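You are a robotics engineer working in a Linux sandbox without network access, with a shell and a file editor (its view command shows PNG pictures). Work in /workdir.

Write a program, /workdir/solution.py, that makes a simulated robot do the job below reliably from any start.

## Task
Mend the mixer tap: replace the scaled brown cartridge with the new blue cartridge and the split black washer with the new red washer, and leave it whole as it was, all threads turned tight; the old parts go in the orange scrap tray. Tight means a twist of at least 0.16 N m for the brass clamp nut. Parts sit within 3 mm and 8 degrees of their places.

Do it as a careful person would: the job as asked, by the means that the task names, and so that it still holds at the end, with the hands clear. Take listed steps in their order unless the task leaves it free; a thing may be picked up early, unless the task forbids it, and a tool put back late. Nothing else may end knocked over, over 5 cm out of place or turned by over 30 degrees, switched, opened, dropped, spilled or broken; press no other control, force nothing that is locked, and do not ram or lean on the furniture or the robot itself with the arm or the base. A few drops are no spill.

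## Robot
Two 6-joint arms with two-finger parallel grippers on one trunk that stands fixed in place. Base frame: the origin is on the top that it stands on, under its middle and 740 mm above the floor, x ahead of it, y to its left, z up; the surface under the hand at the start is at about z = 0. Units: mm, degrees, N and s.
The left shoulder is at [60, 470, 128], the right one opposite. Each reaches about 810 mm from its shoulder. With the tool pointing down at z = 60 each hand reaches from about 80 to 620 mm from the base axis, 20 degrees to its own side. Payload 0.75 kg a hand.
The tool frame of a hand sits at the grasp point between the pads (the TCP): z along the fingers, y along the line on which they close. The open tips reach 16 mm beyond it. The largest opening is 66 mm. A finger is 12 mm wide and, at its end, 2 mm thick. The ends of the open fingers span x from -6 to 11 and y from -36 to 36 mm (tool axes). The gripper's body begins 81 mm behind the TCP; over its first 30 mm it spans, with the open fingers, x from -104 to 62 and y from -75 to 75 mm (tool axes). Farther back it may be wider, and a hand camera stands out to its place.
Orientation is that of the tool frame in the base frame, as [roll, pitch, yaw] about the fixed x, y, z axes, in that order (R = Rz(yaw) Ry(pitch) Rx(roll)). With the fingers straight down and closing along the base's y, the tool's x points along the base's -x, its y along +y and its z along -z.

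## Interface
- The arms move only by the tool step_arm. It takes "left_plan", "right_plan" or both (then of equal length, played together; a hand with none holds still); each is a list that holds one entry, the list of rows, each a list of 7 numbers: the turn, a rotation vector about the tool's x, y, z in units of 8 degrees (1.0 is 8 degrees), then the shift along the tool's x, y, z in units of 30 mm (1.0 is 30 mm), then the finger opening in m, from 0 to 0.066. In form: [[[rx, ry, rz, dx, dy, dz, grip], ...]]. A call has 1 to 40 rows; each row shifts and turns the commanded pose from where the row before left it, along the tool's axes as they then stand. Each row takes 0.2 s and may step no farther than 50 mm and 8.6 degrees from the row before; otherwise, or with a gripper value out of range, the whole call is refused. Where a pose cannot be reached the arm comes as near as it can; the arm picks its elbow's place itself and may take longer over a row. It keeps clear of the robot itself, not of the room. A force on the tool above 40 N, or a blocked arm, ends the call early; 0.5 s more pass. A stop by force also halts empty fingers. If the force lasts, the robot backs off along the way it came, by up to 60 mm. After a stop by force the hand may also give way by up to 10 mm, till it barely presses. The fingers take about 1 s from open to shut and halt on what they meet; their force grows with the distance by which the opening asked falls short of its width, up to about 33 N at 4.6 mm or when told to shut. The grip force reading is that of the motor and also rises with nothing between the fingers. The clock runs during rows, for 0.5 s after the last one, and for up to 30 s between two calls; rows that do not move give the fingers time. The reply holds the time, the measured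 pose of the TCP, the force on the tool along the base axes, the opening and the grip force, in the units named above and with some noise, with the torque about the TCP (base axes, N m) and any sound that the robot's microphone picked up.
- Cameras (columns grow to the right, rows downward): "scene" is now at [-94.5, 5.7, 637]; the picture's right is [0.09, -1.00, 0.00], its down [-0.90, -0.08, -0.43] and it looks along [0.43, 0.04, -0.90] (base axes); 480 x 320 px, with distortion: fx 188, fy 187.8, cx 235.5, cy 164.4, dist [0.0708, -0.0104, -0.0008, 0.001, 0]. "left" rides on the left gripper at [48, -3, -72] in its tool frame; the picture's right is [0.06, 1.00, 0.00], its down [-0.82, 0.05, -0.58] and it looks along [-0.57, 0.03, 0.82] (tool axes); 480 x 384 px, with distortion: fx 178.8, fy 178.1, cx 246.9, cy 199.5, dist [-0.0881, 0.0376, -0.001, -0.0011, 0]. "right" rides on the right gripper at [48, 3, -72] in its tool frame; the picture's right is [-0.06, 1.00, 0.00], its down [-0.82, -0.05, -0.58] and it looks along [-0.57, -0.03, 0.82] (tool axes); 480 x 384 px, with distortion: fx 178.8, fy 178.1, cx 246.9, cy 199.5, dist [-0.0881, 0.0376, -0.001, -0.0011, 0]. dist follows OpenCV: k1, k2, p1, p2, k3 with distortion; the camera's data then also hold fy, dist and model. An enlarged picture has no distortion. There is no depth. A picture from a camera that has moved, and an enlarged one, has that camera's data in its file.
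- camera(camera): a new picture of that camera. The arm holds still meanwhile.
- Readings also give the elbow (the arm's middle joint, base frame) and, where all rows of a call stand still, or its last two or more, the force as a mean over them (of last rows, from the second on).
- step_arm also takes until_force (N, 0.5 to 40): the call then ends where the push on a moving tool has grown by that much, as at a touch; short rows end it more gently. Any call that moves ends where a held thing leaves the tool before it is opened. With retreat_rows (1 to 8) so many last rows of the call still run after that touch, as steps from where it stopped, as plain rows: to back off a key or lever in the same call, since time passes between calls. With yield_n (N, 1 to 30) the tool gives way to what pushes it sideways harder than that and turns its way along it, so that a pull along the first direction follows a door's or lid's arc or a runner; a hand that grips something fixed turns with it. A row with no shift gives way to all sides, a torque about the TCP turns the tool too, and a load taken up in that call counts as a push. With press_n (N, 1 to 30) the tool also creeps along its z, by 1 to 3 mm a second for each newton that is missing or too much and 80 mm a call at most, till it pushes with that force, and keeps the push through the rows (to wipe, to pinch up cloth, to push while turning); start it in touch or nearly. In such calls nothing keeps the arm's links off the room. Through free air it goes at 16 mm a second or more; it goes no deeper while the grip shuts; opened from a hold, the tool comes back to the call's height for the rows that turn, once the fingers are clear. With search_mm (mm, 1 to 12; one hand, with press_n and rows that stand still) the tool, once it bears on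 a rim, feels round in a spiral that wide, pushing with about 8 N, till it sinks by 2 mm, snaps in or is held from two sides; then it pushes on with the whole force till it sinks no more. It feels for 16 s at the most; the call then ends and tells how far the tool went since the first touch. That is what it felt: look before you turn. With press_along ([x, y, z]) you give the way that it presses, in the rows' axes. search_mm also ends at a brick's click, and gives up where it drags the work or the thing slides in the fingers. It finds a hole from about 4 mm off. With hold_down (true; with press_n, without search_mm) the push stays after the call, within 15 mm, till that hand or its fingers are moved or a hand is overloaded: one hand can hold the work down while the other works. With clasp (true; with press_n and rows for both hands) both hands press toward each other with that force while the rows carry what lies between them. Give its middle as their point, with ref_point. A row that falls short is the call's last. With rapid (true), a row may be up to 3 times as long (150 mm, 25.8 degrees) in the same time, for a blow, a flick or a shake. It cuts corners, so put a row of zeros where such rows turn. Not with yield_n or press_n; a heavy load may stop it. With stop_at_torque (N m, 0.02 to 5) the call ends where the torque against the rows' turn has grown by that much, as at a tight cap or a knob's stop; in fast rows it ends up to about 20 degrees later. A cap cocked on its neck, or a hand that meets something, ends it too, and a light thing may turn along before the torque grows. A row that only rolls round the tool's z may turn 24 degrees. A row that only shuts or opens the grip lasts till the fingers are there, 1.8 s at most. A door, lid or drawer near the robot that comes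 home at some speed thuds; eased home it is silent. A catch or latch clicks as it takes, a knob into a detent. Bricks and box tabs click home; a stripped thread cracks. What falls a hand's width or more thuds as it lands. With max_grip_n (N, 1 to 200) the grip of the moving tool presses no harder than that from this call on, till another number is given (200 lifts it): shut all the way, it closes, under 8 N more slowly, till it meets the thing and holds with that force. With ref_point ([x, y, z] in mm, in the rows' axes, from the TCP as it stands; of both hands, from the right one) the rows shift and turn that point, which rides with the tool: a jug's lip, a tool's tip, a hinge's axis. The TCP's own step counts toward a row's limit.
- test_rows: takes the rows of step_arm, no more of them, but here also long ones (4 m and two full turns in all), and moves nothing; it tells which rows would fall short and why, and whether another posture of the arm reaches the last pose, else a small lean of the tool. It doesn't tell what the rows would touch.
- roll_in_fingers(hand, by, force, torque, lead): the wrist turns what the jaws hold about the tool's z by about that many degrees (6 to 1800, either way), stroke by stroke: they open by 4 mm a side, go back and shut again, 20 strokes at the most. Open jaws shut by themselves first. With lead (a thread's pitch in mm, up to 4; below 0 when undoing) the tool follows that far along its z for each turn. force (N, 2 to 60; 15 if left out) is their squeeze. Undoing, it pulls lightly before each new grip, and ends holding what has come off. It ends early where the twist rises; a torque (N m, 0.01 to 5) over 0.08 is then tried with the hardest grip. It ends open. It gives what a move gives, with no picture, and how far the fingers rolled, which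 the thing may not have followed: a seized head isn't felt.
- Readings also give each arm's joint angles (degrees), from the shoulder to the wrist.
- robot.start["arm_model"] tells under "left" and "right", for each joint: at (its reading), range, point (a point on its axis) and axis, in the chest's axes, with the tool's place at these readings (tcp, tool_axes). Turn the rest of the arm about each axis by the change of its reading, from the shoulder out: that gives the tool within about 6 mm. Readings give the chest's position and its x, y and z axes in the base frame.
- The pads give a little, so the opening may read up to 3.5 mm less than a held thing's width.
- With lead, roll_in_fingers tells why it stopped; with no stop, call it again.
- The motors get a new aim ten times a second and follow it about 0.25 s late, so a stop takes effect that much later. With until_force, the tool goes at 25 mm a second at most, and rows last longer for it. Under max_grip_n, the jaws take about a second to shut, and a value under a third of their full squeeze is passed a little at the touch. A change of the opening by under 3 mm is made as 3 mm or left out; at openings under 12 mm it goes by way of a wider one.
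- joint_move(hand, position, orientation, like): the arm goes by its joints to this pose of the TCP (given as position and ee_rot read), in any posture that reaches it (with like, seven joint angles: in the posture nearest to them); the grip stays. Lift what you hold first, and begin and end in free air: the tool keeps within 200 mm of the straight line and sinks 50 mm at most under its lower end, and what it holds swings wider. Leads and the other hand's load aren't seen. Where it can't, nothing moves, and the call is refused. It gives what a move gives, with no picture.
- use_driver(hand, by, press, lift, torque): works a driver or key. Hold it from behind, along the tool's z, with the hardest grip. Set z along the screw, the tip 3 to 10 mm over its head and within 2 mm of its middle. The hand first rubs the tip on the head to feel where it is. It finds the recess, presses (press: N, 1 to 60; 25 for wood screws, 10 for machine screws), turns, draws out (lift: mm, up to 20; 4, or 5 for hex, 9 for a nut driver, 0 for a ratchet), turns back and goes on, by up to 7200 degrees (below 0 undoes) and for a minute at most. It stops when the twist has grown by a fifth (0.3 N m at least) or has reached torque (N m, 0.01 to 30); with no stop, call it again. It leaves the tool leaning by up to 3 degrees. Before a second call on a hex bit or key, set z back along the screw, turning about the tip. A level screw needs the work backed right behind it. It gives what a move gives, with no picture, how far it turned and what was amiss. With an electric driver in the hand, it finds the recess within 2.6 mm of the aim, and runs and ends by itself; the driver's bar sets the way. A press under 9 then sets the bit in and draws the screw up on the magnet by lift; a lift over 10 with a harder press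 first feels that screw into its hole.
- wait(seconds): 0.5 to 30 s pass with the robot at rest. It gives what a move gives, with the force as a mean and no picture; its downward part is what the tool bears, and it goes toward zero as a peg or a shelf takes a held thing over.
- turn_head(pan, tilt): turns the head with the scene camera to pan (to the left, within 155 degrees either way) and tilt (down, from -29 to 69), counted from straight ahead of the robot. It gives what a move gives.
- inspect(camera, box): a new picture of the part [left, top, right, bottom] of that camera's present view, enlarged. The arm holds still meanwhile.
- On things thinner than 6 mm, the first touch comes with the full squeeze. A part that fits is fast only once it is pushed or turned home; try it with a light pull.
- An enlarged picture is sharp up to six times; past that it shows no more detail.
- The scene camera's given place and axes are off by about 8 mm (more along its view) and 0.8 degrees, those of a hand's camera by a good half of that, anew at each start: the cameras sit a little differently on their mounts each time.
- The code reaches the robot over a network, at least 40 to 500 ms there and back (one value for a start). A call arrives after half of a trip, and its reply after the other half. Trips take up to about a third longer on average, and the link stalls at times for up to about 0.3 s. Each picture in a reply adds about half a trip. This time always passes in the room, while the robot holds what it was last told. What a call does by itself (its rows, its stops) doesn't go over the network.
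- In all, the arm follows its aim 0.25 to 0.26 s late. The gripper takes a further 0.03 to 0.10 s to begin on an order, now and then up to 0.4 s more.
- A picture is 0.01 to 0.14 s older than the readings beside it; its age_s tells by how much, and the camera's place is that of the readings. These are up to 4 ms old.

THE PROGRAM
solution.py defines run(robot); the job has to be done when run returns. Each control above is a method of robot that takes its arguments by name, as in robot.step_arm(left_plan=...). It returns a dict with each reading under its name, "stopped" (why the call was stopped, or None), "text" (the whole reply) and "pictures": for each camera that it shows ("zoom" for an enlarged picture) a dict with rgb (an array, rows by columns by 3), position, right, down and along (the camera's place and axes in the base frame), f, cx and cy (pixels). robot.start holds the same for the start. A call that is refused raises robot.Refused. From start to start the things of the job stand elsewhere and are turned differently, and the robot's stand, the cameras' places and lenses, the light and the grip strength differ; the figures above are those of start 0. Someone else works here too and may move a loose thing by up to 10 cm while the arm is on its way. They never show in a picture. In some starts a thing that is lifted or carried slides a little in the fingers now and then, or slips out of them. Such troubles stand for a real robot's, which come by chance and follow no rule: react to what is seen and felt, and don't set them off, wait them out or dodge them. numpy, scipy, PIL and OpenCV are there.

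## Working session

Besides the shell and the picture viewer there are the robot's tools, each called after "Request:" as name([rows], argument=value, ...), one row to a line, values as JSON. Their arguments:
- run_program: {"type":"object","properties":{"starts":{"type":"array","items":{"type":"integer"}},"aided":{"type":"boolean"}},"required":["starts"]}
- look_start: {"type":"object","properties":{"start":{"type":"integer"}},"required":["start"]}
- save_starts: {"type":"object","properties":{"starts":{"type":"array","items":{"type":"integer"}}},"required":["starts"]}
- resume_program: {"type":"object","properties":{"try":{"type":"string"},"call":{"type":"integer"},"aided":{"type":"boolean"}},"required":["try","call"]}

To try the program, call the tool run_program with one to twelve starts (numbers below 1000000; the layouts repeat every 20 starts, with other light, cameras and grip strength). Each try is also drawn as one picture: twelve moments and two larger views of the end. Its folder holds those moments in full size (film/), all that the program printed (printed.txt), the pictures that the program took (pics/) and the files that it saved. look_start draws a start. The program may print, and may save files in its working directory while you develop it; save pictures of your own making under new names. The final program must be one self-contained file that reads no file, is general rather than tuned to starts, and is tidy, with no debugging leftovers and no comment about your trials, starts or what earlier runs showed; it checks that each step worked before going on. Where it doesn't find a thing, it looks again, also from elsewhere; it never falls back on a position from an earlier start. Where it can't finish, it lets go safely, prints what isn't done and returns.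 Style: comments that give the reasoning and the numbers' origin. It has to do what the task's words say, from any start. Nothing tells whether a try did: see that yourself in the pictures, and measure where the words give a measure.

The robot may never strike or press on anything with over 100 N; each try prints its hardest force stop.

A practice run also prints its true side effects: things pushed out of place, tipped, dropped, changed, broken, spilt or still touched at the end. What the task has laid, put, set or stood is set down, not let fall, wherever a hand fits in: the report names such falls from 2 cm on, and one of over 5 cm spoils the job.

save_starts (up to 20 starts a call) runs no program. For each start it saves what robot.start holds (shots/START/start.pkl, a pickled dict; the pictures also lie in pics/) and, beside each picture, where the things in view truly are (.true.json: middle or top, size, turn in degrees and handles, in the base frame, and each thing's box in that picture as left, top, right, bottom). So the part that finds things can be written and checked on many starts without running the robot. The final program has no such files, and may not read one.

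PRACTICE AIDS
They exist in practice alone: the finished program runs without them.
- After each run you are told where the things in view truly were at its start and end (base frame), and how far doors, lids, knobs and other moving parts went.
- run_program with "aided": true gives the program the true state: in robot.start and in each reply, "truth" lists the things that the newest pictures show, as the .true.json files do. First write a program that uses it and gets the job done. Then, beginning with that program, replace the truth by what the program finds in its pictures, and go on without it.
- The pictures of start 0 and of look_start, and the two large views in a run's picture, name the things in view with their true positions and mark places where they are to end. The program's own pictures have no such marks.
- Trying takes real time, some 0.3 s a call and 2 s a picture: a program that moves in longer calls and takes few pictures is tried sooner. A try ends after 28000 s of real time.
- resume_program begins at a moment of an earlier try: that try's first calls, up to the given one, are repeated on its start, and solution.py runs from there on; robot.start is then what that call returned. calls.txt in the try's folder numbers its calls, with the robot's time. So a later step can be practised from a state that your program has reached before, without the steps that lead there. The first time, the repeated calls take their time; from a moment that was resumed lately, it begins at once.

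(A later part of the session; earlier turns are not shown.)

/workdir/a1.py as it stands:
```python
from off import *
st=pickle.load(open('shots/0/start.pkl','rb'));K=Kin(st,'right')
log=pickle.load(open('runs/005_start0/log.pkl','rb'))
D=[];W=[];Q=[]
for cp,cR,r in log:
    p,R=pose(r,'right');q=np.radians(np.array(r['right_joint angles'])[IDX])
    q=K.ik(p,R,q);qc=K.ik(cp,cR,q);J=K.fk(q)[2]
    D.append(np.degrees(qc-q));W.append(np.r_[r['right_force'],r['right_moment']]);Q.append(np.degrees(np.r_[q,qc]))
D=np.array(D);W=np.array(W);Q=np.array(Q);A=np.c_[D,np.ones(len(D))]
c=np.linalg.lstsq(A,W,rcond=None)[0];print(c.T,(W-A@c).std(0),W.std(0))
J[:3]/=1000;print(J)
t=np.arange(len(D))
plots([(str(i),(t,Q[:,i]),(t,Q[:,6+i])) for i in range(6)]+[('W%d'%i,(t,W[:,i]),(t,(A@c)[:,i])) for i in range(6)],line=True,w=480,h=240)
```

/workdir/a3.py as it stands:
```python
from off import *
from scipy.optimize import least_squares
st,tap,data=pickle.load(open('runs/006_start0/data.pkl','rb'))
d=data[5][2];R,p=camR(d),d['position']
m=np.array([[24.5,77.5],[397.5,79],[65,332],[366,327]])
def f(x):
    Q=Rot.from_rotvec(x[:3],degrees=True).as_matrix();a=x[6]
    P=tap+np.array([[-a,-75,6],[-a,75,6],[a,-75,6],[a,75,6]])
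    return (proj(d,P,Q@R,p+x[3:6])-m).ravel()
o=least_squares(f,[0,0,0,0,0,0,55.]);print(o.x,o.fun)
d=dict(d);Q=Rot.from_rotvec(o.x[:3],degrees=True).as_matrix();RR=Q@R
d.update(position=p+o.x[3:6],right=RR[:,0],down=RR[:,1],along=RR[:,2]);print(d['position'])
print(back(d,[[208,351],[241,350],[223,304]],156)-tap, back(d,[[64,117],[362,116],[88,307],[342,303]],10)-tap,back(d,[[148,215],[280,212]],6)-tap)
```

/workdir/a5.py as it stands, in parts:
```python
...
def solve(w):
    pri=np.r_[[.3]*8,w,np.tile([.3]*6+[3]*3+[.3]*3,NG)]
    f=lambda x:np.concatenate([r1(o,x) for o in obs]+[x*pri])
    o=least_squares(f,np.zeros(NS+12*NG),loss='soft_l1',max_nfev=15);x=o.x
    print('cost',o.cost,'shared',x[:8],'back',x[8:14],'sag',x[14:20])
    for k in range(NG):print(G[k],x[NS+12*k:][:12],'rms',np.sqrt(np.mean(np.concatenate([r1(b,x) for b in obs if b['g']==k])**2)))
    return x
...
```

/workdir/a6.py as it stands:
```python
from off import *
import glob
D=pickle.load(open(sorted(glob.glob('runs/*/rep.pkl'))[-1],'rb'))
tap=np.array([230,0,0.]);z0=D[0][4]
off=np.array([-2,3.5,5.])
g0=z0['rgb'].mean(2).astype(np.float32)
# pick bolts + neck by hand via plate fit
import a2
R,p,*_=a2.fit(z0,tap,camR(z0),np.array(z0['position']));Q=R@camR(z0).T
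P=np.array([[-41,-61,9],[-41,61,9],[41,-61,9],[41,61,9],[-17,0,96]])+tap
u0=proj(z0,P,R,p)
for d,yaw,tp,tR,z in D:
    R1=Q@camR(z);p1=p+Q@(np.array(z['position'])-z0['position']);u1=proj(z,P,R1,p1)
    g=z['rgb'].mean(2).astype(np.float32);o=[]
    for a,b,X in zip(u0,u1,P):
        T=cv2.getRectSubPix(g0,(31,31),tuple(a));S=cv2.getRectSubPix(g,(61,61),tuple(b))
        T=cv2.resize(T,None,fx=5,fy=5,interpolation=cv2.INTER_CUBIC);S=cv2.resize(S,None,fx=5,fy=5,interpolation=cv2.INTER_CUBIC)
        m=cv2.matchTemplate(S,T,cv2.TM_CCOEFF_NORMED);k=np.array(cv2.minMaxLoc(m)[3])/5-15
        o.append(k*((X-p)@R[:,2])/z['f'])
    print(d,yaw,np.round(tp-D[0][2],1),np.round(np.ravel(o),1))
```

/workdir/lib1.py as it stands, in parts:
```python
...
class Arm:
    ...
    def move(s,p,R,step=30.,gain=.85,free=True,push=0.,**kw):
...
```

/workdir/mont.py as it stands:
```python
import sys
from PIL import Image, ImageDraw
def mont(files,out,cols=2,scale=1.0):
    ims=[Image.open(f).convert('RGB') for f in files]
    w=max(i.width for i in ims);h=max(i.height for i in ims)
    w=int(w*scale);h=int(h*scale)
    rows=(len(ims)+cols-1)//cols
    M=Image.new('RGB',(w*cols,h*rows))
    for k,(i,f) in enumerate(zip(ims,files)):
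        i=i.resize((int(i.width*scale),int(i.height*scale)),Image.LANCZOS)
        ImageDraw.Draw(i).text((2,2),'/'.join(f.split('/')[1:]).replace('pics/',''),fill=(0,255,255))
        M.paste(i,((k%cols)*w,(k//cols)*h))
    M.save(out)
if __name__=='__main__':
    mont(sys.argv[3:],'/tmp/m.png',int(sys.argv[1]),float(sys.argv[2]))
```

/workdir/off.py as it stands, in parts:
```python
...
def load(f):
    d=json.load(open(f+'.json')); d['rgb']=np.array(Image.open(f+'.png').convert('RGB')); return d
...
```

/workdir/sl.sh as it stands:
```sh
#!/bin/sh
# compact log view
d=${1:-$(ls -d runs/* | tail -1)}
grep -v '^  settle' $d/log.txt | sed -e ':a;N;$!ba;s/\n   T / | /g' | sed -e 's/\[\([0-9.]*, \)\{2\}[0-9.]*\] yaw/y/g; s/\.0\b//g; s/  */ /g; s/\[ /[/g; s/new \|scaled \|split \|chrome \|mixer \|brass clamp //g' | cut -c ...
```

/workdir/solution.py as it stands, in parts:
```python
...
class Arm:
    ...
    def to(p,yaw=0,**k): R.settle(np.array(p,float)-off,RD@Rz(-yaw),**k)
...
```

```bash
cd /workdir && ./sl.sh "" 190; d=$(ls -d runs/* | tail -1); tail -1 $d/calls.txt
```

```text
===== 2.5 0 -2
[637.1] hover r p[238 -2.1 164.6] r[-1.7 -0.7 -4.5] err[-1.5 1.3 -5.4] F[7.8 22.6 3.2] M[-31 25 2] op42.8 gf33.3 | handle [203, 1, 162] y -90 tilt 1 [151, 174] 
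[638.6] z163 f2 r p[237.7 -2.9 160.8] r[-1 -1 -5] err[1.7 0.1 0.1] F[6.9 18.2 6.6] M[-29 25 3] op42.8 gf32.8 | handle [203, 1, 159] y -91 tilt 1 [148, 170] 
[640.4] z159 f3 r p[238 -2.5 160.9] r[-0.4 -1.2 -4.7] err[2.3 -0.1 17.9] F[3.8 8.3 17.5] M[-34 32 1] op42.8 gf32.6 | handle [203, 1, 159] y -90 tilt 1 [148, 170] 
===== 0 2.5 -2
[648.9] hover r p[234.6 0.4 164.1] r[-1.6 -0.7 -4.6] err[0.4 -1.3 4.2] F[-5.9 -17.1 -5.5] M[37 -9 1] op42.8 gf32.9 | handle [199, 3, 162] y -90 tilt 1 [151, 173] 
[649.9] z163 f2 r p[234.9 0.4 161] r[-1.4 -1 -4.4] err[1.6 0.7 1.1] F[6.4 16.5 8.5] M[-33 22 -4] op42.8 gf32.6 | handle [200, 3, 159] y -90 tilt 0 [148, 169] 
[651.7] z159 f3 r p[235.4 0.4 161.1] r[-0.9 -0.9 -4.4] err[-0.1 1.2 18.4] F[1.5 4 15.5] M[-49 2 -4] op42.8 gf32.3 | handle [200, 4, 159] y -90 tilt 1 [148, 170] 
===== -1.5 0 -2
[654.5] hover r p[233.3 -2.1 164.6] r[-1.2 -1.1 -4.4] err[1.4 0 -2.7] F[6.8 20.2 3.3] M[-28 22 3] op42.8 gf32.4 | handle [198, 1, 162] y -90 tilt 0 [152, 173] 
[656.3] z163 f2 r p[234.2 -3.7 158.6] r[-1.4 -0.6 -4.7] err[0.1 -0.6 10.5] F[1.4 3.5 4.6] M[-40 3 1] op42.8 gf33 | handle [199, 0, 156] y -90 tilt 1 [145, 168] 
[657.5] z159 f3 r p[234 -3.5 154.6] r[-1.5 -0.7 -4.8] err[1.8 -0.9 12.6] F[0.7 0.8 4] M[-32 25 1] op42.8 gf32.3 | handle [199, 0, 152] y -90 tilt 1 [141, 163] 
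===== 0 0 10
[666.8] hover r p[235.1 -1.9 167.7] r[-0.8 -1.1 7.8] err[0.2 -1.2 -8.3] F[4.8 10.2 -1.2] M[-15 0 1] op42.8 gf32.5 | handle [201, -5, 165] y -78 tilt 1 [154, 176] 
[669] z163 f2 r p[234.4 -3.4 158.9] r[-1.8 -0.7 7.1] err[0.2 -1 10.6] F[2 3.8 8.5] M[-26 22 1] op42.8 gf32.9 | handle [200, -7, 157] y -78 tilt 0 [146, 167] 
[670.2] z159 f3 r p[234.9 -2.7 158.7] r[-1.3 -0.6 7.2] err[-1.5 0.8 16.7] F[3.6 9.8 17.2] M[-36 6 -10] op42.8 gf33.3 | handle [200, -6, 157] y -78 tilt 1 [146, 168] 
===== 1.2 -1.2 3
[672.8] hover r p[236.5 -3.9 164.2] r[-1.3 -0.8 0.1] err[-1.9 1.5 -5.3] F[7.2 21 2.5] M[-28 19 0] op42.8 gf33.3 | handle [202, -4, 162] y -85 tilt 1 [151, 173] 
[674.8] z163 f2 r p[237 -4.4 160.8] r[-1.6 -1.1 0.4] err[2.1 -0.9 12.7] F[-4.7 -9.9 2.2] M[6 -15 -2] op42.8 gf32.5 | handle [202, -4, 158] y -85 tilt 0 [148, 169] 
[676] z159 f3 r p[236.8 -3.6 161] r[-0.9 -1.2 0.6] err[3 -0.2 19.2] F[-1.1 -7.3 10.2] M[4 -6 -1] op42.8 gf32.5 | handle [202, -3, 159] y -85 tilt 1 [148, 169] 
===== 0 0 -2
[679.6] hover r p[235.3 -2.7 162.8] r[-1.7 -0.6 -4.6] err[-0.5 0.9 -5.3] F[6.9 18.7 2.3] M[-35 14 -2] op42.8 gf32.8 | handle [200, 0, 161] y -90 tilt 1 [150, 172] 
[680.9] z163 f2 r p[234.5 -2.9 154.6] r[-1.8 -1 -4.1] err[0.9 0.1 -6.1] F[7.6 19.6 3.3] M[-29 21 -2] op42.8 gf33.2 | handle [199, 0, 152] y -90 tilt 0 [141, 163] 
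[682.1] z159 f3 r p[235.1 -2.6 153.2] r[-1.6 -0.8 -4.4] err[-0.1 1.1 -0.5] F[4.3 12.2 3.8] M[-41 1 1] op42.8 gf33.3 | handle [200, 1, 151] y -90 tilt 0 [140, 162] 
[683.5] z153 f4 r p[235.1 -3 149] r[-1.5 -0.8 -4.5] err[-0 1 5.4] F[-2.9 -6.8 -0.3] M[31 -16 0] op42.8 gf32.9 | handle [200, 0, 147] y -90 tilt 0 [136, 158] 
[685.2] z152 f8 r p[235.1 -2.8 148.8] r[-1.7 -0.7 -4.5] err[3.4 0.7 19.6] F[-3.3 -11.6 11.9] M[23 -18 3] op42.8 gf33.2 | handle [200, 1, 147] y -90 tilt 0 [136, 157] 
[686.4] z152 f14 r p[234.9 -3 148.7] r[-1.6 -0.7 -4.6] err[4.6 1.7 15.9] F[4.3 8.2 17.2] M[-38 -5 0] op42.8 gf33.1 | handle [200, 1, 147] y -90 tilt 1 [136, 158] 
[688.4] z152 f20 r p[235.1 -3.4 144.2] r[-1.6 -0.3 -4.7] err[6 2.8 31.7] F[2.6 3.7 26.3] M[-36 7 0] op42.8 gf32.9 heard: snap | handle [199, 0, 145] y -90 tilt 0 [135, 156] 
[689.6] z152 f26 r p[235.1 -3.4 143.7] r[-1.9 -0.3 -4.7] err[5.6 4.2 36.1] F[-1.8 -6.6 26.4] M[22 -2 -1] op42.8 gf32.8 | handle [199, 0, 145] y -90 tilt 0 [135, 156] | handle [199, 0, 145] y
[692.6] open r p[234.9 -3.5 142.8] r[-2.1 -0.3 -4.7] err[2.2 0.1 7.3] F[-1.8 -6 1.7] M[-16 15 3] op65.8 gf0.1 | handle [199, 0, 145] y -90 tilt 0 [135, 156] | handle [199, 0, 145] y -90 tilt
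636 694.8 s inspect
```

```bash
cd /workdir
timeout 550 python a5.py 2>&1 | head -22 | cut -c1-200
```

```text
cost 3770.34639336243 shared [-0.91 -0.59  0.48  0.21 -1.25 -0.04 -0.    0.  ] back [ 0.02  0.    0.   -0.02 -0.02  0.01] sag [ 0.   -0.09  0.09  0.28 -0.09  0.  ]
rt0right [-0.3  -0.5  -0.1   1.74 -0.77 -2.21 -0.24 -0.8  -1.95 -0.89 -0.33  0.27] rms 1.5643226958711376
rt0left [ 0.95 -0.28 -0.55 -2.05  0.54  0.23 -0.12  1.3   0.48  1.36 -0.91 -0.94] rms 2.465394194796845
rt2right [-0.19 -0.69  0.67  1.65 -0.77  1.78  0.28  0.31  2.02  0.56 -0.35 -0.1 ] rms 0.7082385582785494
rt2left [ 3.07  0.38 -0.36 -6.4  -2.37  0.19  0.28  0.63  0.35  1.74 -0.72 -0.27] rms 2.441898160009076
t13right [-0.47 -0.24 -0.41  1.29  0.76 -0.15 -0.47  0.68 -0.75  0.91  0.82 -0.56] rms 1.9756434943242
t13left [ 0.1   0.65 -0.08 -1.8   0.3  -0.54 -0.39  0.17  1.56 -1.32 -1.13  0.43] rms 1.5106860762810588
cost 2231.453358497345 shared [-0.98 -0.91 -0.85 -0.21 -2.32 -0.08  0.    0.  ] back [ 0.02 -0.01  0.    0.   -0.    0.02] sag [ 0.    0.09  0.21  0.57 -0.07  0.  ]
rt0right [-0.15 -0.78 -0.12  1.6  -0.76 -2.21 -0.18 -0.46 -1.9  -2.99  0.03  1.91] rms 1.0325182452335118
rt0left [ 0.67  0.07 -0.4  -1.8   0.2   0.75 -0.49  0.39  1.08  6.3  -2.85 -4.16] rms 1.0082395717156787
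rt2right [-0.27 -0.63  0.62  1.74 -0.87  2.03  0.37 -0.07  1.71  2.49 -0.18  0.4 ] rms 0.5294417078827729
rt2left [ 2.71  0.73 -0.51 -6.03 -2.54  0.66 -0.12 -0.32  0.96  6.82 -2.53 -2.02] rms 1.3628151468861225
t13right [-0.7   0.12 -0.18  1.56  0.28  0.58  0.12 -0.11 -1.5   4.99  3.3  -3.21] rms 1.5517934346403712
t13left [ 0.33  0.29  0.07 -2.01  0.12 -0.02 -0.63  0.34  1.78 -2.32 -2.07  2.13] rms 1.401795688306126
rt0right [-3.75  2.69  5.02  1.78  1.11  2.1 ] [0.25 0.45 0.62 0.13 0.15 0.23]
rt0left [ 1.52  0.06  0.32  0.59 -1.69  0.1 ] [0.61 0.32 0.42 0.2  0.08 0.2 ]
rt2right [-3.97  1.36 -0.06  1.33  1.33 -2.41] [0.27 0.42 0.46 0.15 0.15 0.19]
rt2left [  3.53 -10.53  -4.15  -0.08  -6.31  -1.94] [2.   0.93 1.09 0.65 0.07 0.77]
t13right [-0.93 -0.06 -0.86  0.29  1.58 -1.37] [0.47 0.32 0.42 0.16 0.04 0.15]
t13left [ 3.91  1.99 -3.81  1.28 -1.66 -0.34] [0.34 0.61 0.46 0.17 0.13 0.3 ]
[-0.99  1.   -0.37  0.04 -0.12 -0.1 ] [-0.13  0.53  0.3   0.31 -0.36 -0.29] False 0.21
[-1.03  0.84 -0.09 -0.1  -0.17 -0.2 ] [-0.26 -0.07 -0.37  0.19  0.16 -0.14] False 0.23
```

```bash
cd /workdir && python - <<'E'
from off import *
for s in (0,4,5,12):
    st=pickle.load(open('shots/%d/start.pkl'%s,'rb'));m=st['arm_model']['right']
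    print(s,st['chest position'],np.array(m['point'])[:2].ravel(),m['range'] if s==0 else '',st['head pan, tilt'],np.array(st['pictures']['scene']['position']))
print([k for k in st]);print({k:(v if k!='rgb' else v.shape) for k,v in st['pictures']['right'].items()})
print(open('runs/020_start0/pics/569_zoom.json').read())
E
python mont.py 2 1.4 runs/021_start0/film/$(ls runs/021_start0/film | head -1) shots/12/pics/000_scene.png shots/12/pics/000_right.png shots/14/pics/000_scene.png; ls runs/021_start0/film
```

```text
0 [0.1, -0.1, 127.9] [  60. -470.  -48.   60. -470.    0.] [[-175.0, 175.0], [-104.0, 70.0], [0.0, 0.0], [2.0, 178.0], [-175.0, 175.0], [-105.0, 126.0], [-175.0, 175.0]] [5.0, 64.6] [-94.5   5.7 637. ]
4 [-0.0, -0.1, 128.0] [  60. -470.  -48.   60. -470.    0.]  [3.9, 53.2] [-79.9   5.4 651.5]
5 [-0.1, -0.2, 127.9] [  60. -470.  -48.   60. -470.    0.]  [26.4, 63.3] [-99.6  30.  638.4]
12 [-0.1, -0.1, 128.0] [  60. -470.  -48.   60. -470.    0.]  [6.5, 60.3] [-89.    8.  642.1]
['stopped', 'text', 'time_s', 'left_position', 'left_ee_rot', 'left_force', 'left_moment', 'left_opening', 'left_gripper_force', 'left_joint angles', 'left_elbow', 'right_position', 'right_ee_rot', 'right_force', 'right_moment', 'right_opening', 'right_gripper_force', 'right_joint angles', 'right_elbow', 'chest position', 'chest axes', 'head pan, tilt', 'pictures', 'arm_model']
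{'position': array([ 254.6, -466.4,  396.9]), 'right': array([ 0.06,  1.  , -0.  ]), 'down': array([ 0.82, -0.05,  0.57]), 'along': array([ 0.56, -0.04, -0.82]), 'f': 178.8, 'cx': 246.9, 'cy': 199.5, 'fy': 178.1, 'dist': array([-0.09,  0.04, -0.  , -0.  ,  0.  ]), 'model': 'radial', 'age_s': 0.134, 'rgb': (384, 480, 3)}
{"position": [186.8, 3.3, 250.3], "right": [0.1085, 0.9938, -0.0275], "down": [0.8044, -0.0714, 0.5898], "along": [0.5842, -0.0861, -0.8071], "f": 354.2, "cx": 243.1, "cy": 270.9, "age_s": 0.133}
00_548s.png
01_548s.png
02_578s.png
03_578s.png
04_609s.png
05_609s.png
06_641s.png
07_641s.png
08_676s.png
09_676s.png
10_695s.png
11_695s.png
```

View /tmp/m.png

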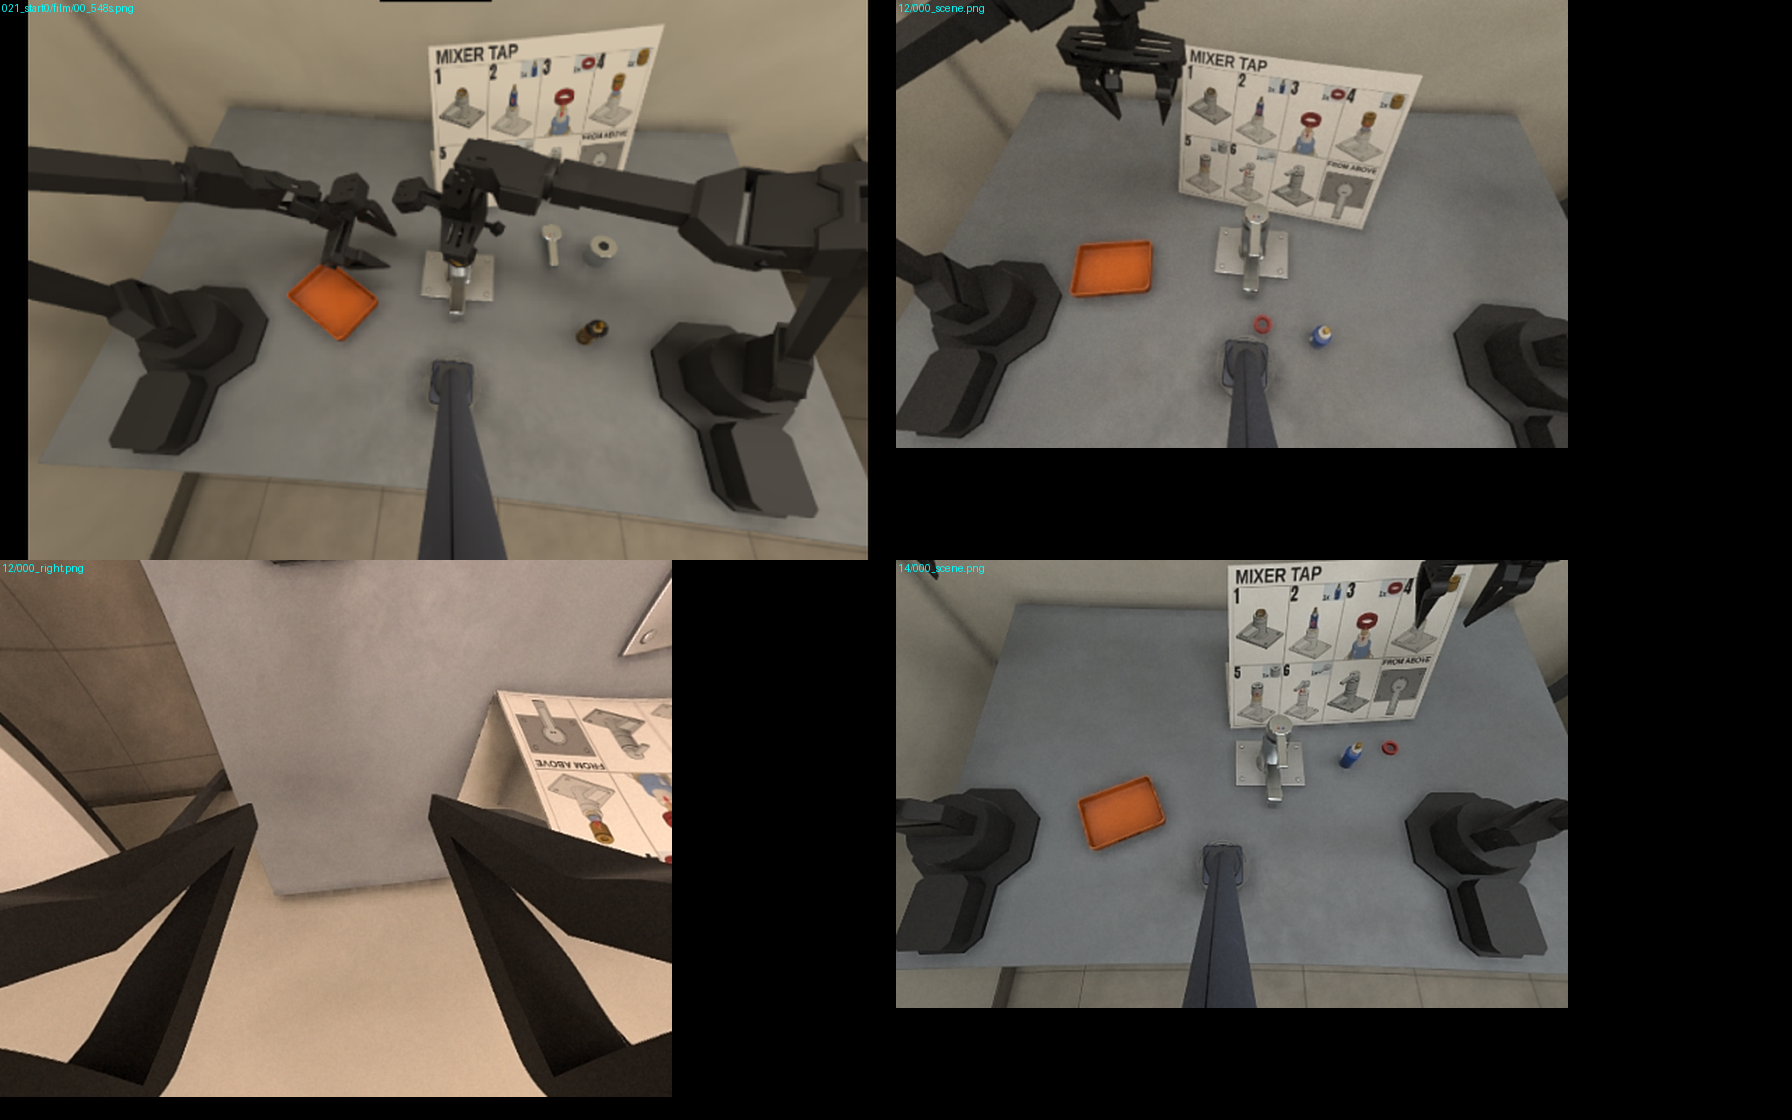

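```bash
cd /workdir && mkdir -p old && mv a1.py a3.py a4.py a5.py a6.py lib0.py obs.pkl old/ && python - <<'E'
from off import *
for s in range(20):
    st=pickle.load(open('shots/%d/start.pkl'%s,'rb'))
    print(s,*[np.round(st[k]).astype(int) for k in('left_position','left_ee_rot','right_position','right_ee_rot')])
E
cat > s1_arm.py <<'E'
import cv2
import numpy as np
from scipy.ndimage import map_coordinates
from scipy.optimize import least_squares
from scipy.spatial.transform import Rotation

# Lengths are in mm, angles in degrees, forces in N and torques in N m throughout.
UP = np.array([0.0, 0.0, 1.0])
FINGERS_DOWN = np.diag([-1.0, 1.0, -1.0])
TIP = 16.0                                    # the fingertips reach this far beyond the TCP
WIDE = 66.0                                   # largest opening


class Trouble(Exception):
    """A step did not work."""


class Lost(Trouble):
    """What the hand held is no longer in it."""


def turn(vector):
    return Rotation.from_rotvec(vector, degrees=True).as_matrix()


def angles(matrix):
    return Rotation.from_matrix(matrix).as_rotvec(degrees=True)


def spin(yaw):
    return turn(UP * yaw)


def upright(yaw):
    """Tool axes with the fingers straight down, turned by yaw about the vertical."""
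    return spin(yaw) @ FINGERS_DOWN


def heading(matrix):
    return np.degrees(np.arctan2(matrix[1, 0] - matrix[0, 1], matrix[0, 0] + matrix[1, 1]))


def wrap(angle):
    return (angle + 180.0) % 360.0 - 180.0


def at_height(point, z):
    return np.array([point[0], point[1], z], float)


# ---------------------------------------------------------------------------------------------
# The arms
# ---------------------------------------------------------------------------------------------

class Arm:
    """One arm, steered in joint space so that its friction and softness can be allowed for.

    Places are kept as the motors read them, which is repeatable to about 0.5 mm. The axes of the
    hand are corrected by `skew` (offsets of the three wrist joints) and the camera's place on the
    hand by `mount`; both are measured with the hand camera before the work begins.
    """

    JOINTS = [0, 1, 3, 4, 5, 6]               # the readings list a seventh joint that never moves
    PLAY = np.array([0.2, 0.78, 0.28, 0.17, 0.22, 0.25])   # by which friction makes a joint trail
    STIFFNESS = np.array([43.0, 265.0, 227.0, 10.0, 37.0, 10.0])   # of the joints, N m per radian
    NEAR_ENOUGH = np.array([0.03, 0.03, 0.04, 0.1, 0.1, 0.15])     # about 0.3 mm at the fingertips
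    HAND = 200.0                              # from the wrist to the TCP
    STRETCH = 597.0                           # shoulder to wrist; the arm is straight at 606
    ROLL_LIMIT = 168.0                        # the last joint ends at 175

    def __init__(self, robot, side):
        self.robot, self.side = robot, side
        start = robot.start
        model, chest = start["arm_model"][side], np.array(start["chest position"])
        self.model_q = np.array(model["at"])[self.JOINTS]
        self.points = np.array(model["point"])[self.JOINTS] + chest
        self.axes = np.array(model["axis"])[self.JOINTS]
        self.axes /= np.linalg.norm(self.axes, axis=1)[:, None]
        self.model_p = np.array(model["tcp"]) + chest
        self.model_R = Rotation.from_matrix(np.array(model["tool_axes"]).T).as_matrix()
        self.shoulder = self.points[1]
        self.skew, self.mount = np.zeros(6), np.zeros(3)
        self.read(start)
        self.aim = self.q.copy()              # the joint command, as far as it can be known
        self.grip = WIDE
        self.holding = None
        self.lens = start["pictures"][side]
        self.lens_pose = self.on_hand(self.lens)

    def chain(self, q):
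        """TCP, tool axes and Jacobian (per degree) at the joint readings q."""
        R, shift, axes, points = np.eye(3), np.zeros(3), [], []
        for step, axis, point in zip(turn(self.axes * (q - self.model_q)[:, None]),
                                     self.axes, self.points):
            axes.append(R @ axis)
            points.append(R @ point + shift)
            shift = shift + R @ (point - step @ point)
            R = R @ step
        p, axes = R @ self.model_p + shift, np.array(axes)
        return p, R @ self.model_R, np.r_[np.radians(np.cross(axes, p - np.array(points))).T, axes.T]

    def joints_for(self, p, R, q, skew):
        for _ in range(40):
            here, _, jacobian = self.chain(q)
            error = np.r_[p - here, angles(R @ self.chain(q + skew)[1].T)]
            if np.abs(error).max() < 0.005:
                break
            step = np.linalg.solve(jacobian, error)
            q = q + step * min(1.0, 15.0 / np.abs(step).max())
        return np.r_[q[:5], wrap(q[5])]

    def read(self, reply):
        side = self.side
        self.p = np.array(reply[side + "_position"], float)
        self.read_R = Rotation.from_euler("xyz", reply[side + "_ee_rot"], degrees=True).as_matrix()
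        rounded = np.array(reply[side + "_joint angles"], float)[self.JOINTS]
        self.q = self.joints_for(self.p, self.read_R, rounded, 0.0)
        self.R = self.chain(self.q + self.skew)[1]
        self.yaw = heading(self.R @ FINGERS_DOWN)
        self.force = np.array(reply[side + "_force"], float)
        self.twist = reply[side + "_moment"][2]
        self.opening = reply[side + "_opening"]
        self.stopped, self.text = reply["stopped"], reply["text"]

    def overreach(self, p, R=FINGERS_DOWN):
        """By how much the wrist would have to lie too far from the shoulder (below 0: in reach)."""
        axis = (self.read_R @ self.R.T @ R)[:, 2]
        return np.linalg.norm(p - self.HAND * axis - self.shoulder) - self.STRETCH

    def in_reach(self, p, R):
        """R, leant away from the shoulder by as little as it takes to reach p."""
        across = np.cross(p - self.shoulder, UP)
        step = turn(0.25 * across / np.linalg.norm(across))
        for _ in range(160):
            if self.overreach(p, R) <= 0:
                return R
            R = step @ R
        raise Trouble("a place is out of the %s arm's reach" % self.side)

    def roll_at(self, p, yaw):
        """Reading of the last joint with the fingers down over p, turned by yaw."""
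        bearing = np.degrees(np.arctan2(p[1] - self.shoulder[1], p[0] - self.shoulder[0]))
        return wrap((bearing - yaw) * self.axes[0][2] - self.skew[5])

    def send(self, rows, **options):
        """Plays rows; a stop leaves the command where the arm has got to."""
        while rows:
            self.read(self.robot.step_arm(**{self.side + "_plan": [rows[:40]]}, **options))
            rows = rows[40:]
            if self.stopped:
                self.aim = self.q.copy()
                break
        if self.holding and self.opening < self.holding.least_width:
            self.holding = None
            raise Lost("it left the fingers")

    def rows_to(self, q, pace):
        """Rows along the straight line from the present command to the joint command q."""
        (p, R, _), (end, end_R, _) = self.chain(self.aim), self.chain(q)
        swing = max(np.linalg.norm(angles(R.T @ end_R)), abs(q[5] - self.aim[5]))
        count = int(max(np.linalg.norm(end - p) / pace, swing / 7.5)) + 1
        rows = []
        for k in range(1, count + 1):
            next_R = self.chain(self.aim + (q - self.aim) * k / count)[1]
            rows.append([*(angles(R.T @ next_R) / 8), *(R.T @ (end - p) / count / 30),
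                         self.grip / 1000])
            R = next_R
        return [[float(value) for value in row] for row in rows]

    def still(self, count):
        return [[0.0] * 6 + [self.grip / 1000]] * count

    def move(self, p, yaw=None, pace=30.0, push=None, dare=0.85, **options):
        """One straight move, pace mm a row. yaw is a heading or a full set of tool axes.

        Each joint that has to turn is commanded further by its play. With push (the hand touches
        something) it is also commanded further by what that downward force bends it, so that the
        hand presses straight and does not tip.
        """
        p = np.array(p, float)
        yaw = self.yaw if yaw is None else yaw
        R = self.in_reach(p, upright(yaw) if np.ndim(yaw) == 0 else yaw)
        before = self.q
        seed = np.r_[before[:5], before[5] + wrap(self.yaw - heading(R @ FINGERS_DOWN))
                     * self.axes[0][2]]
        goal = self.joints_for(p, R, seed, self.skew)
        jacobian = self.chain(goal)[2]
        lag = np.clip(self.aim - before, -self.PLAY, self.PLAY)
        rate = np.linalg.solve(jacobian, np.r_[p - self.p, angles(R @ self.R.T)])
        rate[5] = goal[5] - before[5]
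        way = np.sign(rate)
        needed = np.maximum(np.abs(goal - before), np.abs(rate)) > self.NEAR_ENOUGH
        aim = np.where(needed, goal + way * np.maximum(way * lag, dare * self.PLAY), before + lag)
        if push:
            aim = aim - np.degrees(np.degrees(jacobian[2]) / 1000 * push / self.STIFFNESS)
        rows = self.rows_to(aim, pace) + self.still(0 if push is None else 1)
        self.aim = aim
        self.send(rows, **options)
        if push is None and not self.stopped:
            # In free air whatever exceeds the play is sag, so the believed command drops it.
            gone = self.q - before
            sliding = (np.abs(gone) > 0.4 * self.PLAY) & (gone * way > 0)
            self.aim = self.q + np.where(sliding, way * self.PLAY,
                                         np.clip(aim - self.q, -self.PLAY, self.PLAY))

    def settle(self, p, yaw=None, within=0.6, pace=30.0):
        """Moves until the hand is that near p sideways; the height may be off 2.5 times as much."""
        yaw = self.yaw if yaw is None else yaw
        R = self.in_reach(p, upright(yaw) if np.ndim(yaw) == 0 else yaw)
        for attempt in range(10):
            off = np.abs((self.p - p) * [1, 1, 0.4]).max()
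            if off < within and np.abs(angles(R @ self.R.T)).max() < 0.3 + within / 3:
                return
            self.move(p, R, pace, dare=0.85 if attempt == 0 else 0.55)

    def fingers(self, opening, force=None):
        self.grip = opening
        self.send(self.still(2), **({} if force is None else {"max_grip_n": force}))

    def on_hand(self, picture):
        """A hand picture's camera axes and place in the tool frame."""
        return (self.read_R.T @ camera_axes(picture),
                self.read_R.T @ (np.array(picture["position"]) - self.p))

    def look(self, points=None):
        """An enlarged picture of these points, or the camera's whole view."""
        R, p = self.lens_pose
        box = frame(self.lens, self.R @ R, self.p + self.R @ (p + self.mount), points)
        reply = self.robot.inspect(camera=self.side, box=box)
        self.read(reply)
        picture = reply["pictures"]["zoom"]
        R, p = self.on_hand(picture)
        return View(picture, self.R @ R, self.p + self.R @ (p + self.mount), self)


E
cat > s2_view.py <<'E'
def camera_axes(picture):
    axes = np.array([picture["right"], picture["down"], picture["along"]], float).T
    return Rotation.from_matrix(axes).as_matrix()


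def frame(lens, R, p, points):
    """The box of a camera's view that holds the points, in that view's proportions."""
    height, width = lens["rgb"].shape[:2]
    if points is None:
        return [0, 0, width, height]
    local = (np.asarray(points, float) - p) @ R
    flat = local[:, :2] / np.maximum(local[:, 2:], 10.0)
    r2 = np.minimum((flat ** 2).sum(1, keepdims=True), 2.0)
    flat = flat * (1 + lens["dist"][0] * r2 + lens["dist"][1] * r2 ** 2)
    pixels = np.clip(flat * lens["f"] + [lens["cx"], lens["cy"]], 0, [width, height])
    size = np.array([width, height], float)
    size *= np.clip((np.ptp(pixels, axis=0) / size).max(), 1 / 6, 1)      # sharp up to six times
    corner = np.clip((pixels.min(0) + pixels.max(0) - size) / 2, 0, [width, height] - size)
    return [int(value) for value in np.r_[corner, corner + size]]


class View:
    def __init__(self, picture, R, p, arm=None):
        self.rgb = picture["rgb"].astype(np.float32)
        self.f, self.centre = picture["f"], np.array([picture["cx"], picture["cy"]])
        self.R, self.p = R, p
        self.hand = None if arm is None else (arm.p, arm.R, arm.opening, arm.q)

    def project(self, points):
        local = (points - self.p) @ self.R
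        return self.centre + self.f * local[..., :2] / np.maximum(local[..., 2:], 1.0)

    def on_level(self, pixels, z):
        rays = np.c_[(np.atleast_2d(pixels) - self.centre) / self.f, np.ones(len(np.atleast_2d(pixels)))] @ self.R.T
        return self.p + rays * ((z - self.p[2]) / rays[:, 2:])


def block(centre, half, low, high):
    return np.array([[centre[0] + x, centre[1] + y, z]
                     for x in (-half, half) for y in (-half, half) for z in (low, high)])


E
cat > devlog.py <<'E'
import pickle,time
np.set_printoptions(precision=1,suppress=True,linewidth=250,floatmode='fixed')
LOG=open('log.txt','w')
def log(*a): print(*a,file=LOG,flush=True)
E
cat > body.py <<'E'
def run(robot):
    out={'start':robot.start}
    A={s:Arm(robot,s) for s in('left','right')}
    for s,y in(('left',340),('right',-340)):
        a=A[s];a.move([190,y,max(a.p[2],300)],0,40);a.settle(np.array([190,y,250.]),0,3)
    robot.turn_head(pan=0,tilt=60)
    r=robot.camera(camera='scene');lens=r['pictures']['scene'];out['scene']=lens;out['truth']=T={t['name']:t for t in r['truth']}
    sR,sp=camera_axes(lens),np.array(lens['position'])
    def sz(pts): return robot.inspect(camera='scene',box=frame(lens,sR,sp,pts))['pictures']['zoom']
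    out['wide']=sz([[20,-420,0],[20,400,0],[620,-420,0],[620,400,0]])
    tap=np.array(T['chrome shroud']['centre'],float);tap[2]=0
    out['tap']=sz(block(tap,80,0,160))
    out['mid']=sz([[130,-160,0],[130,110,0],[380,-160,156],[380,110,156]])
    def keep(a,v): return dict(v=v.__dict__,read_R=a.read_R)
    for s,a in A.items():
        out[s+'f']=[]
        for op in(66,40,0):
            a.fingers(op);v=a.look([a.p+a.R@[x,y,z] for x in(-8,8) for y in(-44,44) for z in(-10,22)]);out[s+'f'].append(keep(a,v))
        a.fingers(66)
    a=A['left'] if tap[1]>20 else A['right'];out['main']=a.side;out['dots']=[]
    u=a.shoulder-tap;u[2]=0;u/=np.linalg.norm(u);w=np.cross(UP,u)
    for d,z in((50*u,250),(40*u+35*w,215),(40*u-35*w,215),(10*u,188)):
        a.settle(at_height(tap+d,z),0,3);v=a.look(block(tap,45,140,160));out['dots'].append(keep(a,v))
    v=a.look(block(tap,80,0,10));out['plate']=keep(a,v)
    pickle.dump(out,open('d.pkl','wb'))
E
cat s1_arm.py s2_view.py devlog.py body.py > solution.py
```

```text
0 [311 168 298] [179   0 180] [272 -98 298] [-179    0 -180]
1 [283  55 297] [179   0 180] [ 321 -268  298] [-180    0 -180]
2 [269 105 298] [179   0 180] [ 265 -114  297] [-179    0 -180]
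3 [275  89 297] [179   0 180] [ 309 -171  298] [-179   -1 -180]
4 [261 123 297] [179   0 180] [274 -92 297] [-179    0 -180]
5 [266 110 297] [179   0 180] [ 264 -116  297] [-179    0 -180]
6 [277  78 297] [179  -1 180] [ 258 -130  298] [-179    0 -180]
7 [270 103 298] [179   0 180] [ 259 -126  298] [-179    0 -180]
8 [282  60 296] [179  -1 180] [ 306 -176  297] [-179    0 -180]
9 [278  77 297] [179   0 180] [ 301 -186  298] [-180   -1 -180]
10 [272  97 297] [179   0 180] [271 -97 297] [-179    0 -180]
11 [277  80 297] [179   0 180] [ 262 -121  297] [-179    0 -180]
12 [300 188 298] [180   0 180] [ 300 -470  325] [-180   -1 -180]
13 [279  74 297] [179   0 180] [ 306 -177  298] [-179    0 -180]
14 [397 471 293] [-180   -1 -180] [ 317 -310  298] [-180   -1 -180]
15 [280  68 297] [179   0 180] [ 296 -193  298] [-180    0 -180]
16 [397 470 293] [-180   -1 -180] [ 277 -219  298] [-179    0 -180]
17 [269 103 297] [179   0 180] [ 266 -113  297] [-179    0 -180]
18 [306 178 298] [179   0 180] [275 -89 297] [-179    0 -180]
19 [397 471 291] [-180   -1  180] [ 277 -219  298] [-179    0  180]
```

Request:
run_program(starts=[100,104], aided=true)

```text
start 100: the program crashed; ended at 10 s after 11 calls; force stops 0; side effects: none; picture: runs/022_start100/film.png
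truly, at the start (base frame, mm): new blue cartridge middle [202.0, -143.0, 41.0], turned 46.0 degrees; new red washer middle [108.0, -177.0, 4.0], turned 168.0 degrees; chrome shroud middle [230.0, 0.0, 108.0], turned -90.0 degrees; mixer handle middle [199.0, 0.0, 145.0], turned -90.0 degrees; scrap tray top [151.0, 247.0, 4.0], turned -124.0 degrees; leaflet middle [530.0, -131.0, 133.0], turned -79.0 degrees; orange scrap tray middle [151.0, 247.0, 13.0], turned -124.0 degrees
truly, at the end (base frame, mm): new blue cartridge middle [202.0, -143.0, 41.0], turned 46.0 degrees; new red washer middle [108.0, -177.0, 4.0], turned 168.0 degrees; chrome shroud middle [230.0, 0.0, 108.0], turned -90.0 degrees; mixer handle middle [199.0, 0.0, 145.0], turned -90.0 degrees; scrap tray top [151.0, 247.0, 4.0], turned -124.0 degrees; orange scrap tray middle [151.0, 247.0, 13.0], turned -124.0 degrees; leaflet middle [530.0, -131.0, 133.0], turned -79.0 degrees
Traceback (most recent call last):
  File "solution.py", line 299, in run
    a.fingers(op);v=a.look([a.p+a.R@[x,y,z] for x in(-8,8) for y in(-44,44) for z in(-10,22)]);out[s+'f'].append(keep(a,v))
                    ~~~~~~^^^^^^^^^^^^^^^^^^^^^^^^^^^^^^^^^^^^^^^^^^^^^^^^^^^^^^^^^^^^^^^^^^^^
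  File "solution.py", line 230, in look
    self.read(reply)
    ~~~~~~~~~^^^^^^^
  File "solution.py", line 114, in read
    self.p = np.array(reply[side + "_position"], float)
                      ~~~~~^^^^^^^^^^^^^^^^^^^^
KeyError: 'left_position'

start 104: the program crashed; ended at 12 s after 11 calls; force stops 0; side effects: none; picture: runs/022_start104/film.png
truly, at the start (base frame, mm): new blue cartridge middle [245.0, -234.0, 41.0], turned 122.0 degrees; new red washer middle [323.0, -104.0, 4.0], turned -51.0 degrees; chrome shroud middle [330.0, 50.0, 108.0], turned -90.0 degrees; mixer handle middle [300.0, 50.0, 145.0], turned -90.0 degrees; scrap tray top [180.0, 213.0, 4.0], turned -63.0 degrees; orange scrap tray middle [180.0, 213.0, 13.0], turned -63.0 degrees; leaflet middle [577.0, 112.0, 133.0], turned -110.0 degrees
truly, at the end (base frame, mm): new blue cartridge middle [245.0, -234.0, 41.0], turned 122.0 degrees; new red washer middle [323.0, -104.0, 4.0], turned -51.0 degrees; chrome shroud middle [330.0, 50.0, 108.0], turned -90.0 degrees; mixer handle middle [300.0, 50.0, 145.0], turned -90.0 degrees; scrap tray top [180.0, 213.0, 4.0], turned -63.0 degrees; orange scrap tray middle [180.0, 213.0, 13.0], turned -63.0 degrees
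Traceback (most recent call last):
  File "solution.py", line 299, in run
    a.fingers(op);v=a.look([a.p+a.R@[x,y,z] for x in(-8,8) for y in(-44,44) for z in(-10,22)]);out[s+'f'].append(keep(a,v))
                    ~~~~~~^^^^^^^^^^^^^^^^^^^^^^^^^^^^^^^^^^^^^^^^^^^^^^^^^^^^^^^^^^^^^^^^^^^^
  File "solution.py", line 230, in look
    self.read(reply)
    ~~~~~~~~~^^^^^^^
  File "solution.py", line 114, in read
    self.p = np.array(reply[side + "_position"], float)
                      ~~~~~^^^^^^^^^^^^^^^^^^^^
KeyError: 'left_position'
```

```bash
cd /workdir; d=$(ls -d runs/*start104 | tail -1); cat $d/printed.txt | tail; python mont.py 5 0.64 $d/pics/*zoom.png
```

```text
  File "solution.py", line 299, in run
    a.fingers(op);v=a.look([a.p+a.R@[x,y,z] for x in(-8,8) for y in(-44,44) for z in(-10,22)]);out[s+'f'].append(keep(a,v))
                    ~~~~~~^^^^^^^^^^^^^^^^^^^^^^^^^^^^^^^^^^^^^^^^^^^^^^^^^^^^^^^^^^^^^^^^^^^^
  File "solution.py", line 230, in look
    self.read(reply)
    ~~~~~~~~~^^^^^^^
  File "solution.py", line 114, in read
    self.p = np.array(reply[side + "_position"], float)
                      ~~~~~^^^^^^^^^^^^^^^^^^^^
KeyError: 'left_position'
```

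View /tmp/m.png

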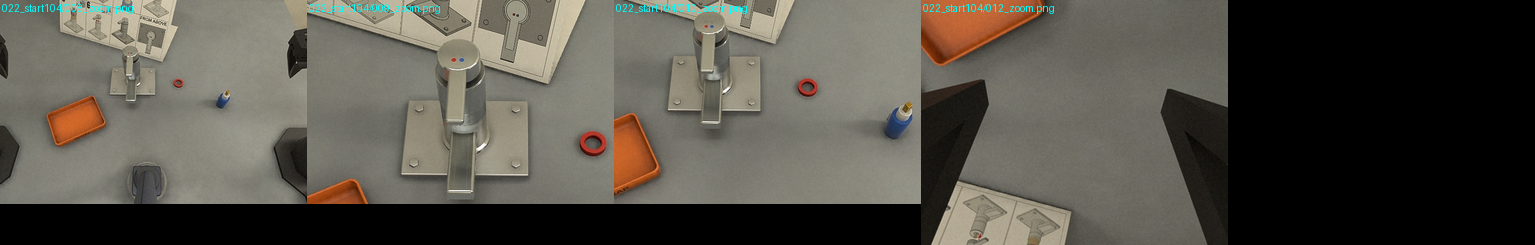

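```bash
cd /workdir && python - <<'E'
s=open('s1_arm.py').read()
a=s.index('    def read(self');b=s.index('    def overreach')
s=s[:a]+'''    def note_pose(self, p, read_R, rough_q):
        self.p, self.read_R = p, read_R
        self.q = self.joints_for(p, read_R, rough_q, 0.0)
        self.R = self.chain(self.q + self.skew)[1]
        self.yaw = heading(self.R @ FINGERS_DOWN)

    def read(self, reply):
        side = self.side
        self.note_pose(np.array(reply[side + "_position"], float),
                       Rotation.from_euler("xyz", reply[side + "_ee_rot"], degrees=True).as_matrix(),
                       np.array(reply[side + "_joint angles"], float)[self.JOINTS])
        self.force = np.array(reply[side + "_force"], float)
        self.twist = reply[side + "_moment"][2]
        self.opening = reply[side + "_opening"]
        self.stopped, self.text = reply["stopped"], reply["text"]

'''+s[b:]
a=s.index('    def on_hand(')
s=s[:a]+'''    def look(self, points=None):
        """An enlarged picture of these points, or the camera's whole view."""
        R, p = self.lens_R, self.lens_p + self.mount
        box = frame(self.lens, self.R @ R, self.p + self.R @ p, points)
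        picture = self.robot.inspect(camera=self.side, box=box)["pictures"]["zoom"]
        read_R = camera_axes(picture) @ R.T   # the picture tells where the hand is by now
        self.note_pose(np.array(picture["position"]) - read_R @ self.lens_p, read_R, self.q)
        return View(picture, self.R @ R, self.p + self.R @ p, self)


'''
s=s.replace('''        self.lens_pose = self.on_hand(self.lens)
''','''        self.lens_R = self.read_R.T @ camera_axes(self.lens)
        self.lens_p = self.read_R.T @ (np.array(self.lens["position"]) - self.p)
''')
open('s1_arm.py','w').write(s)
E
cat s1_arm.py s2_view.py devlog.py body.py > solution.py
```

```text
(no output)
```

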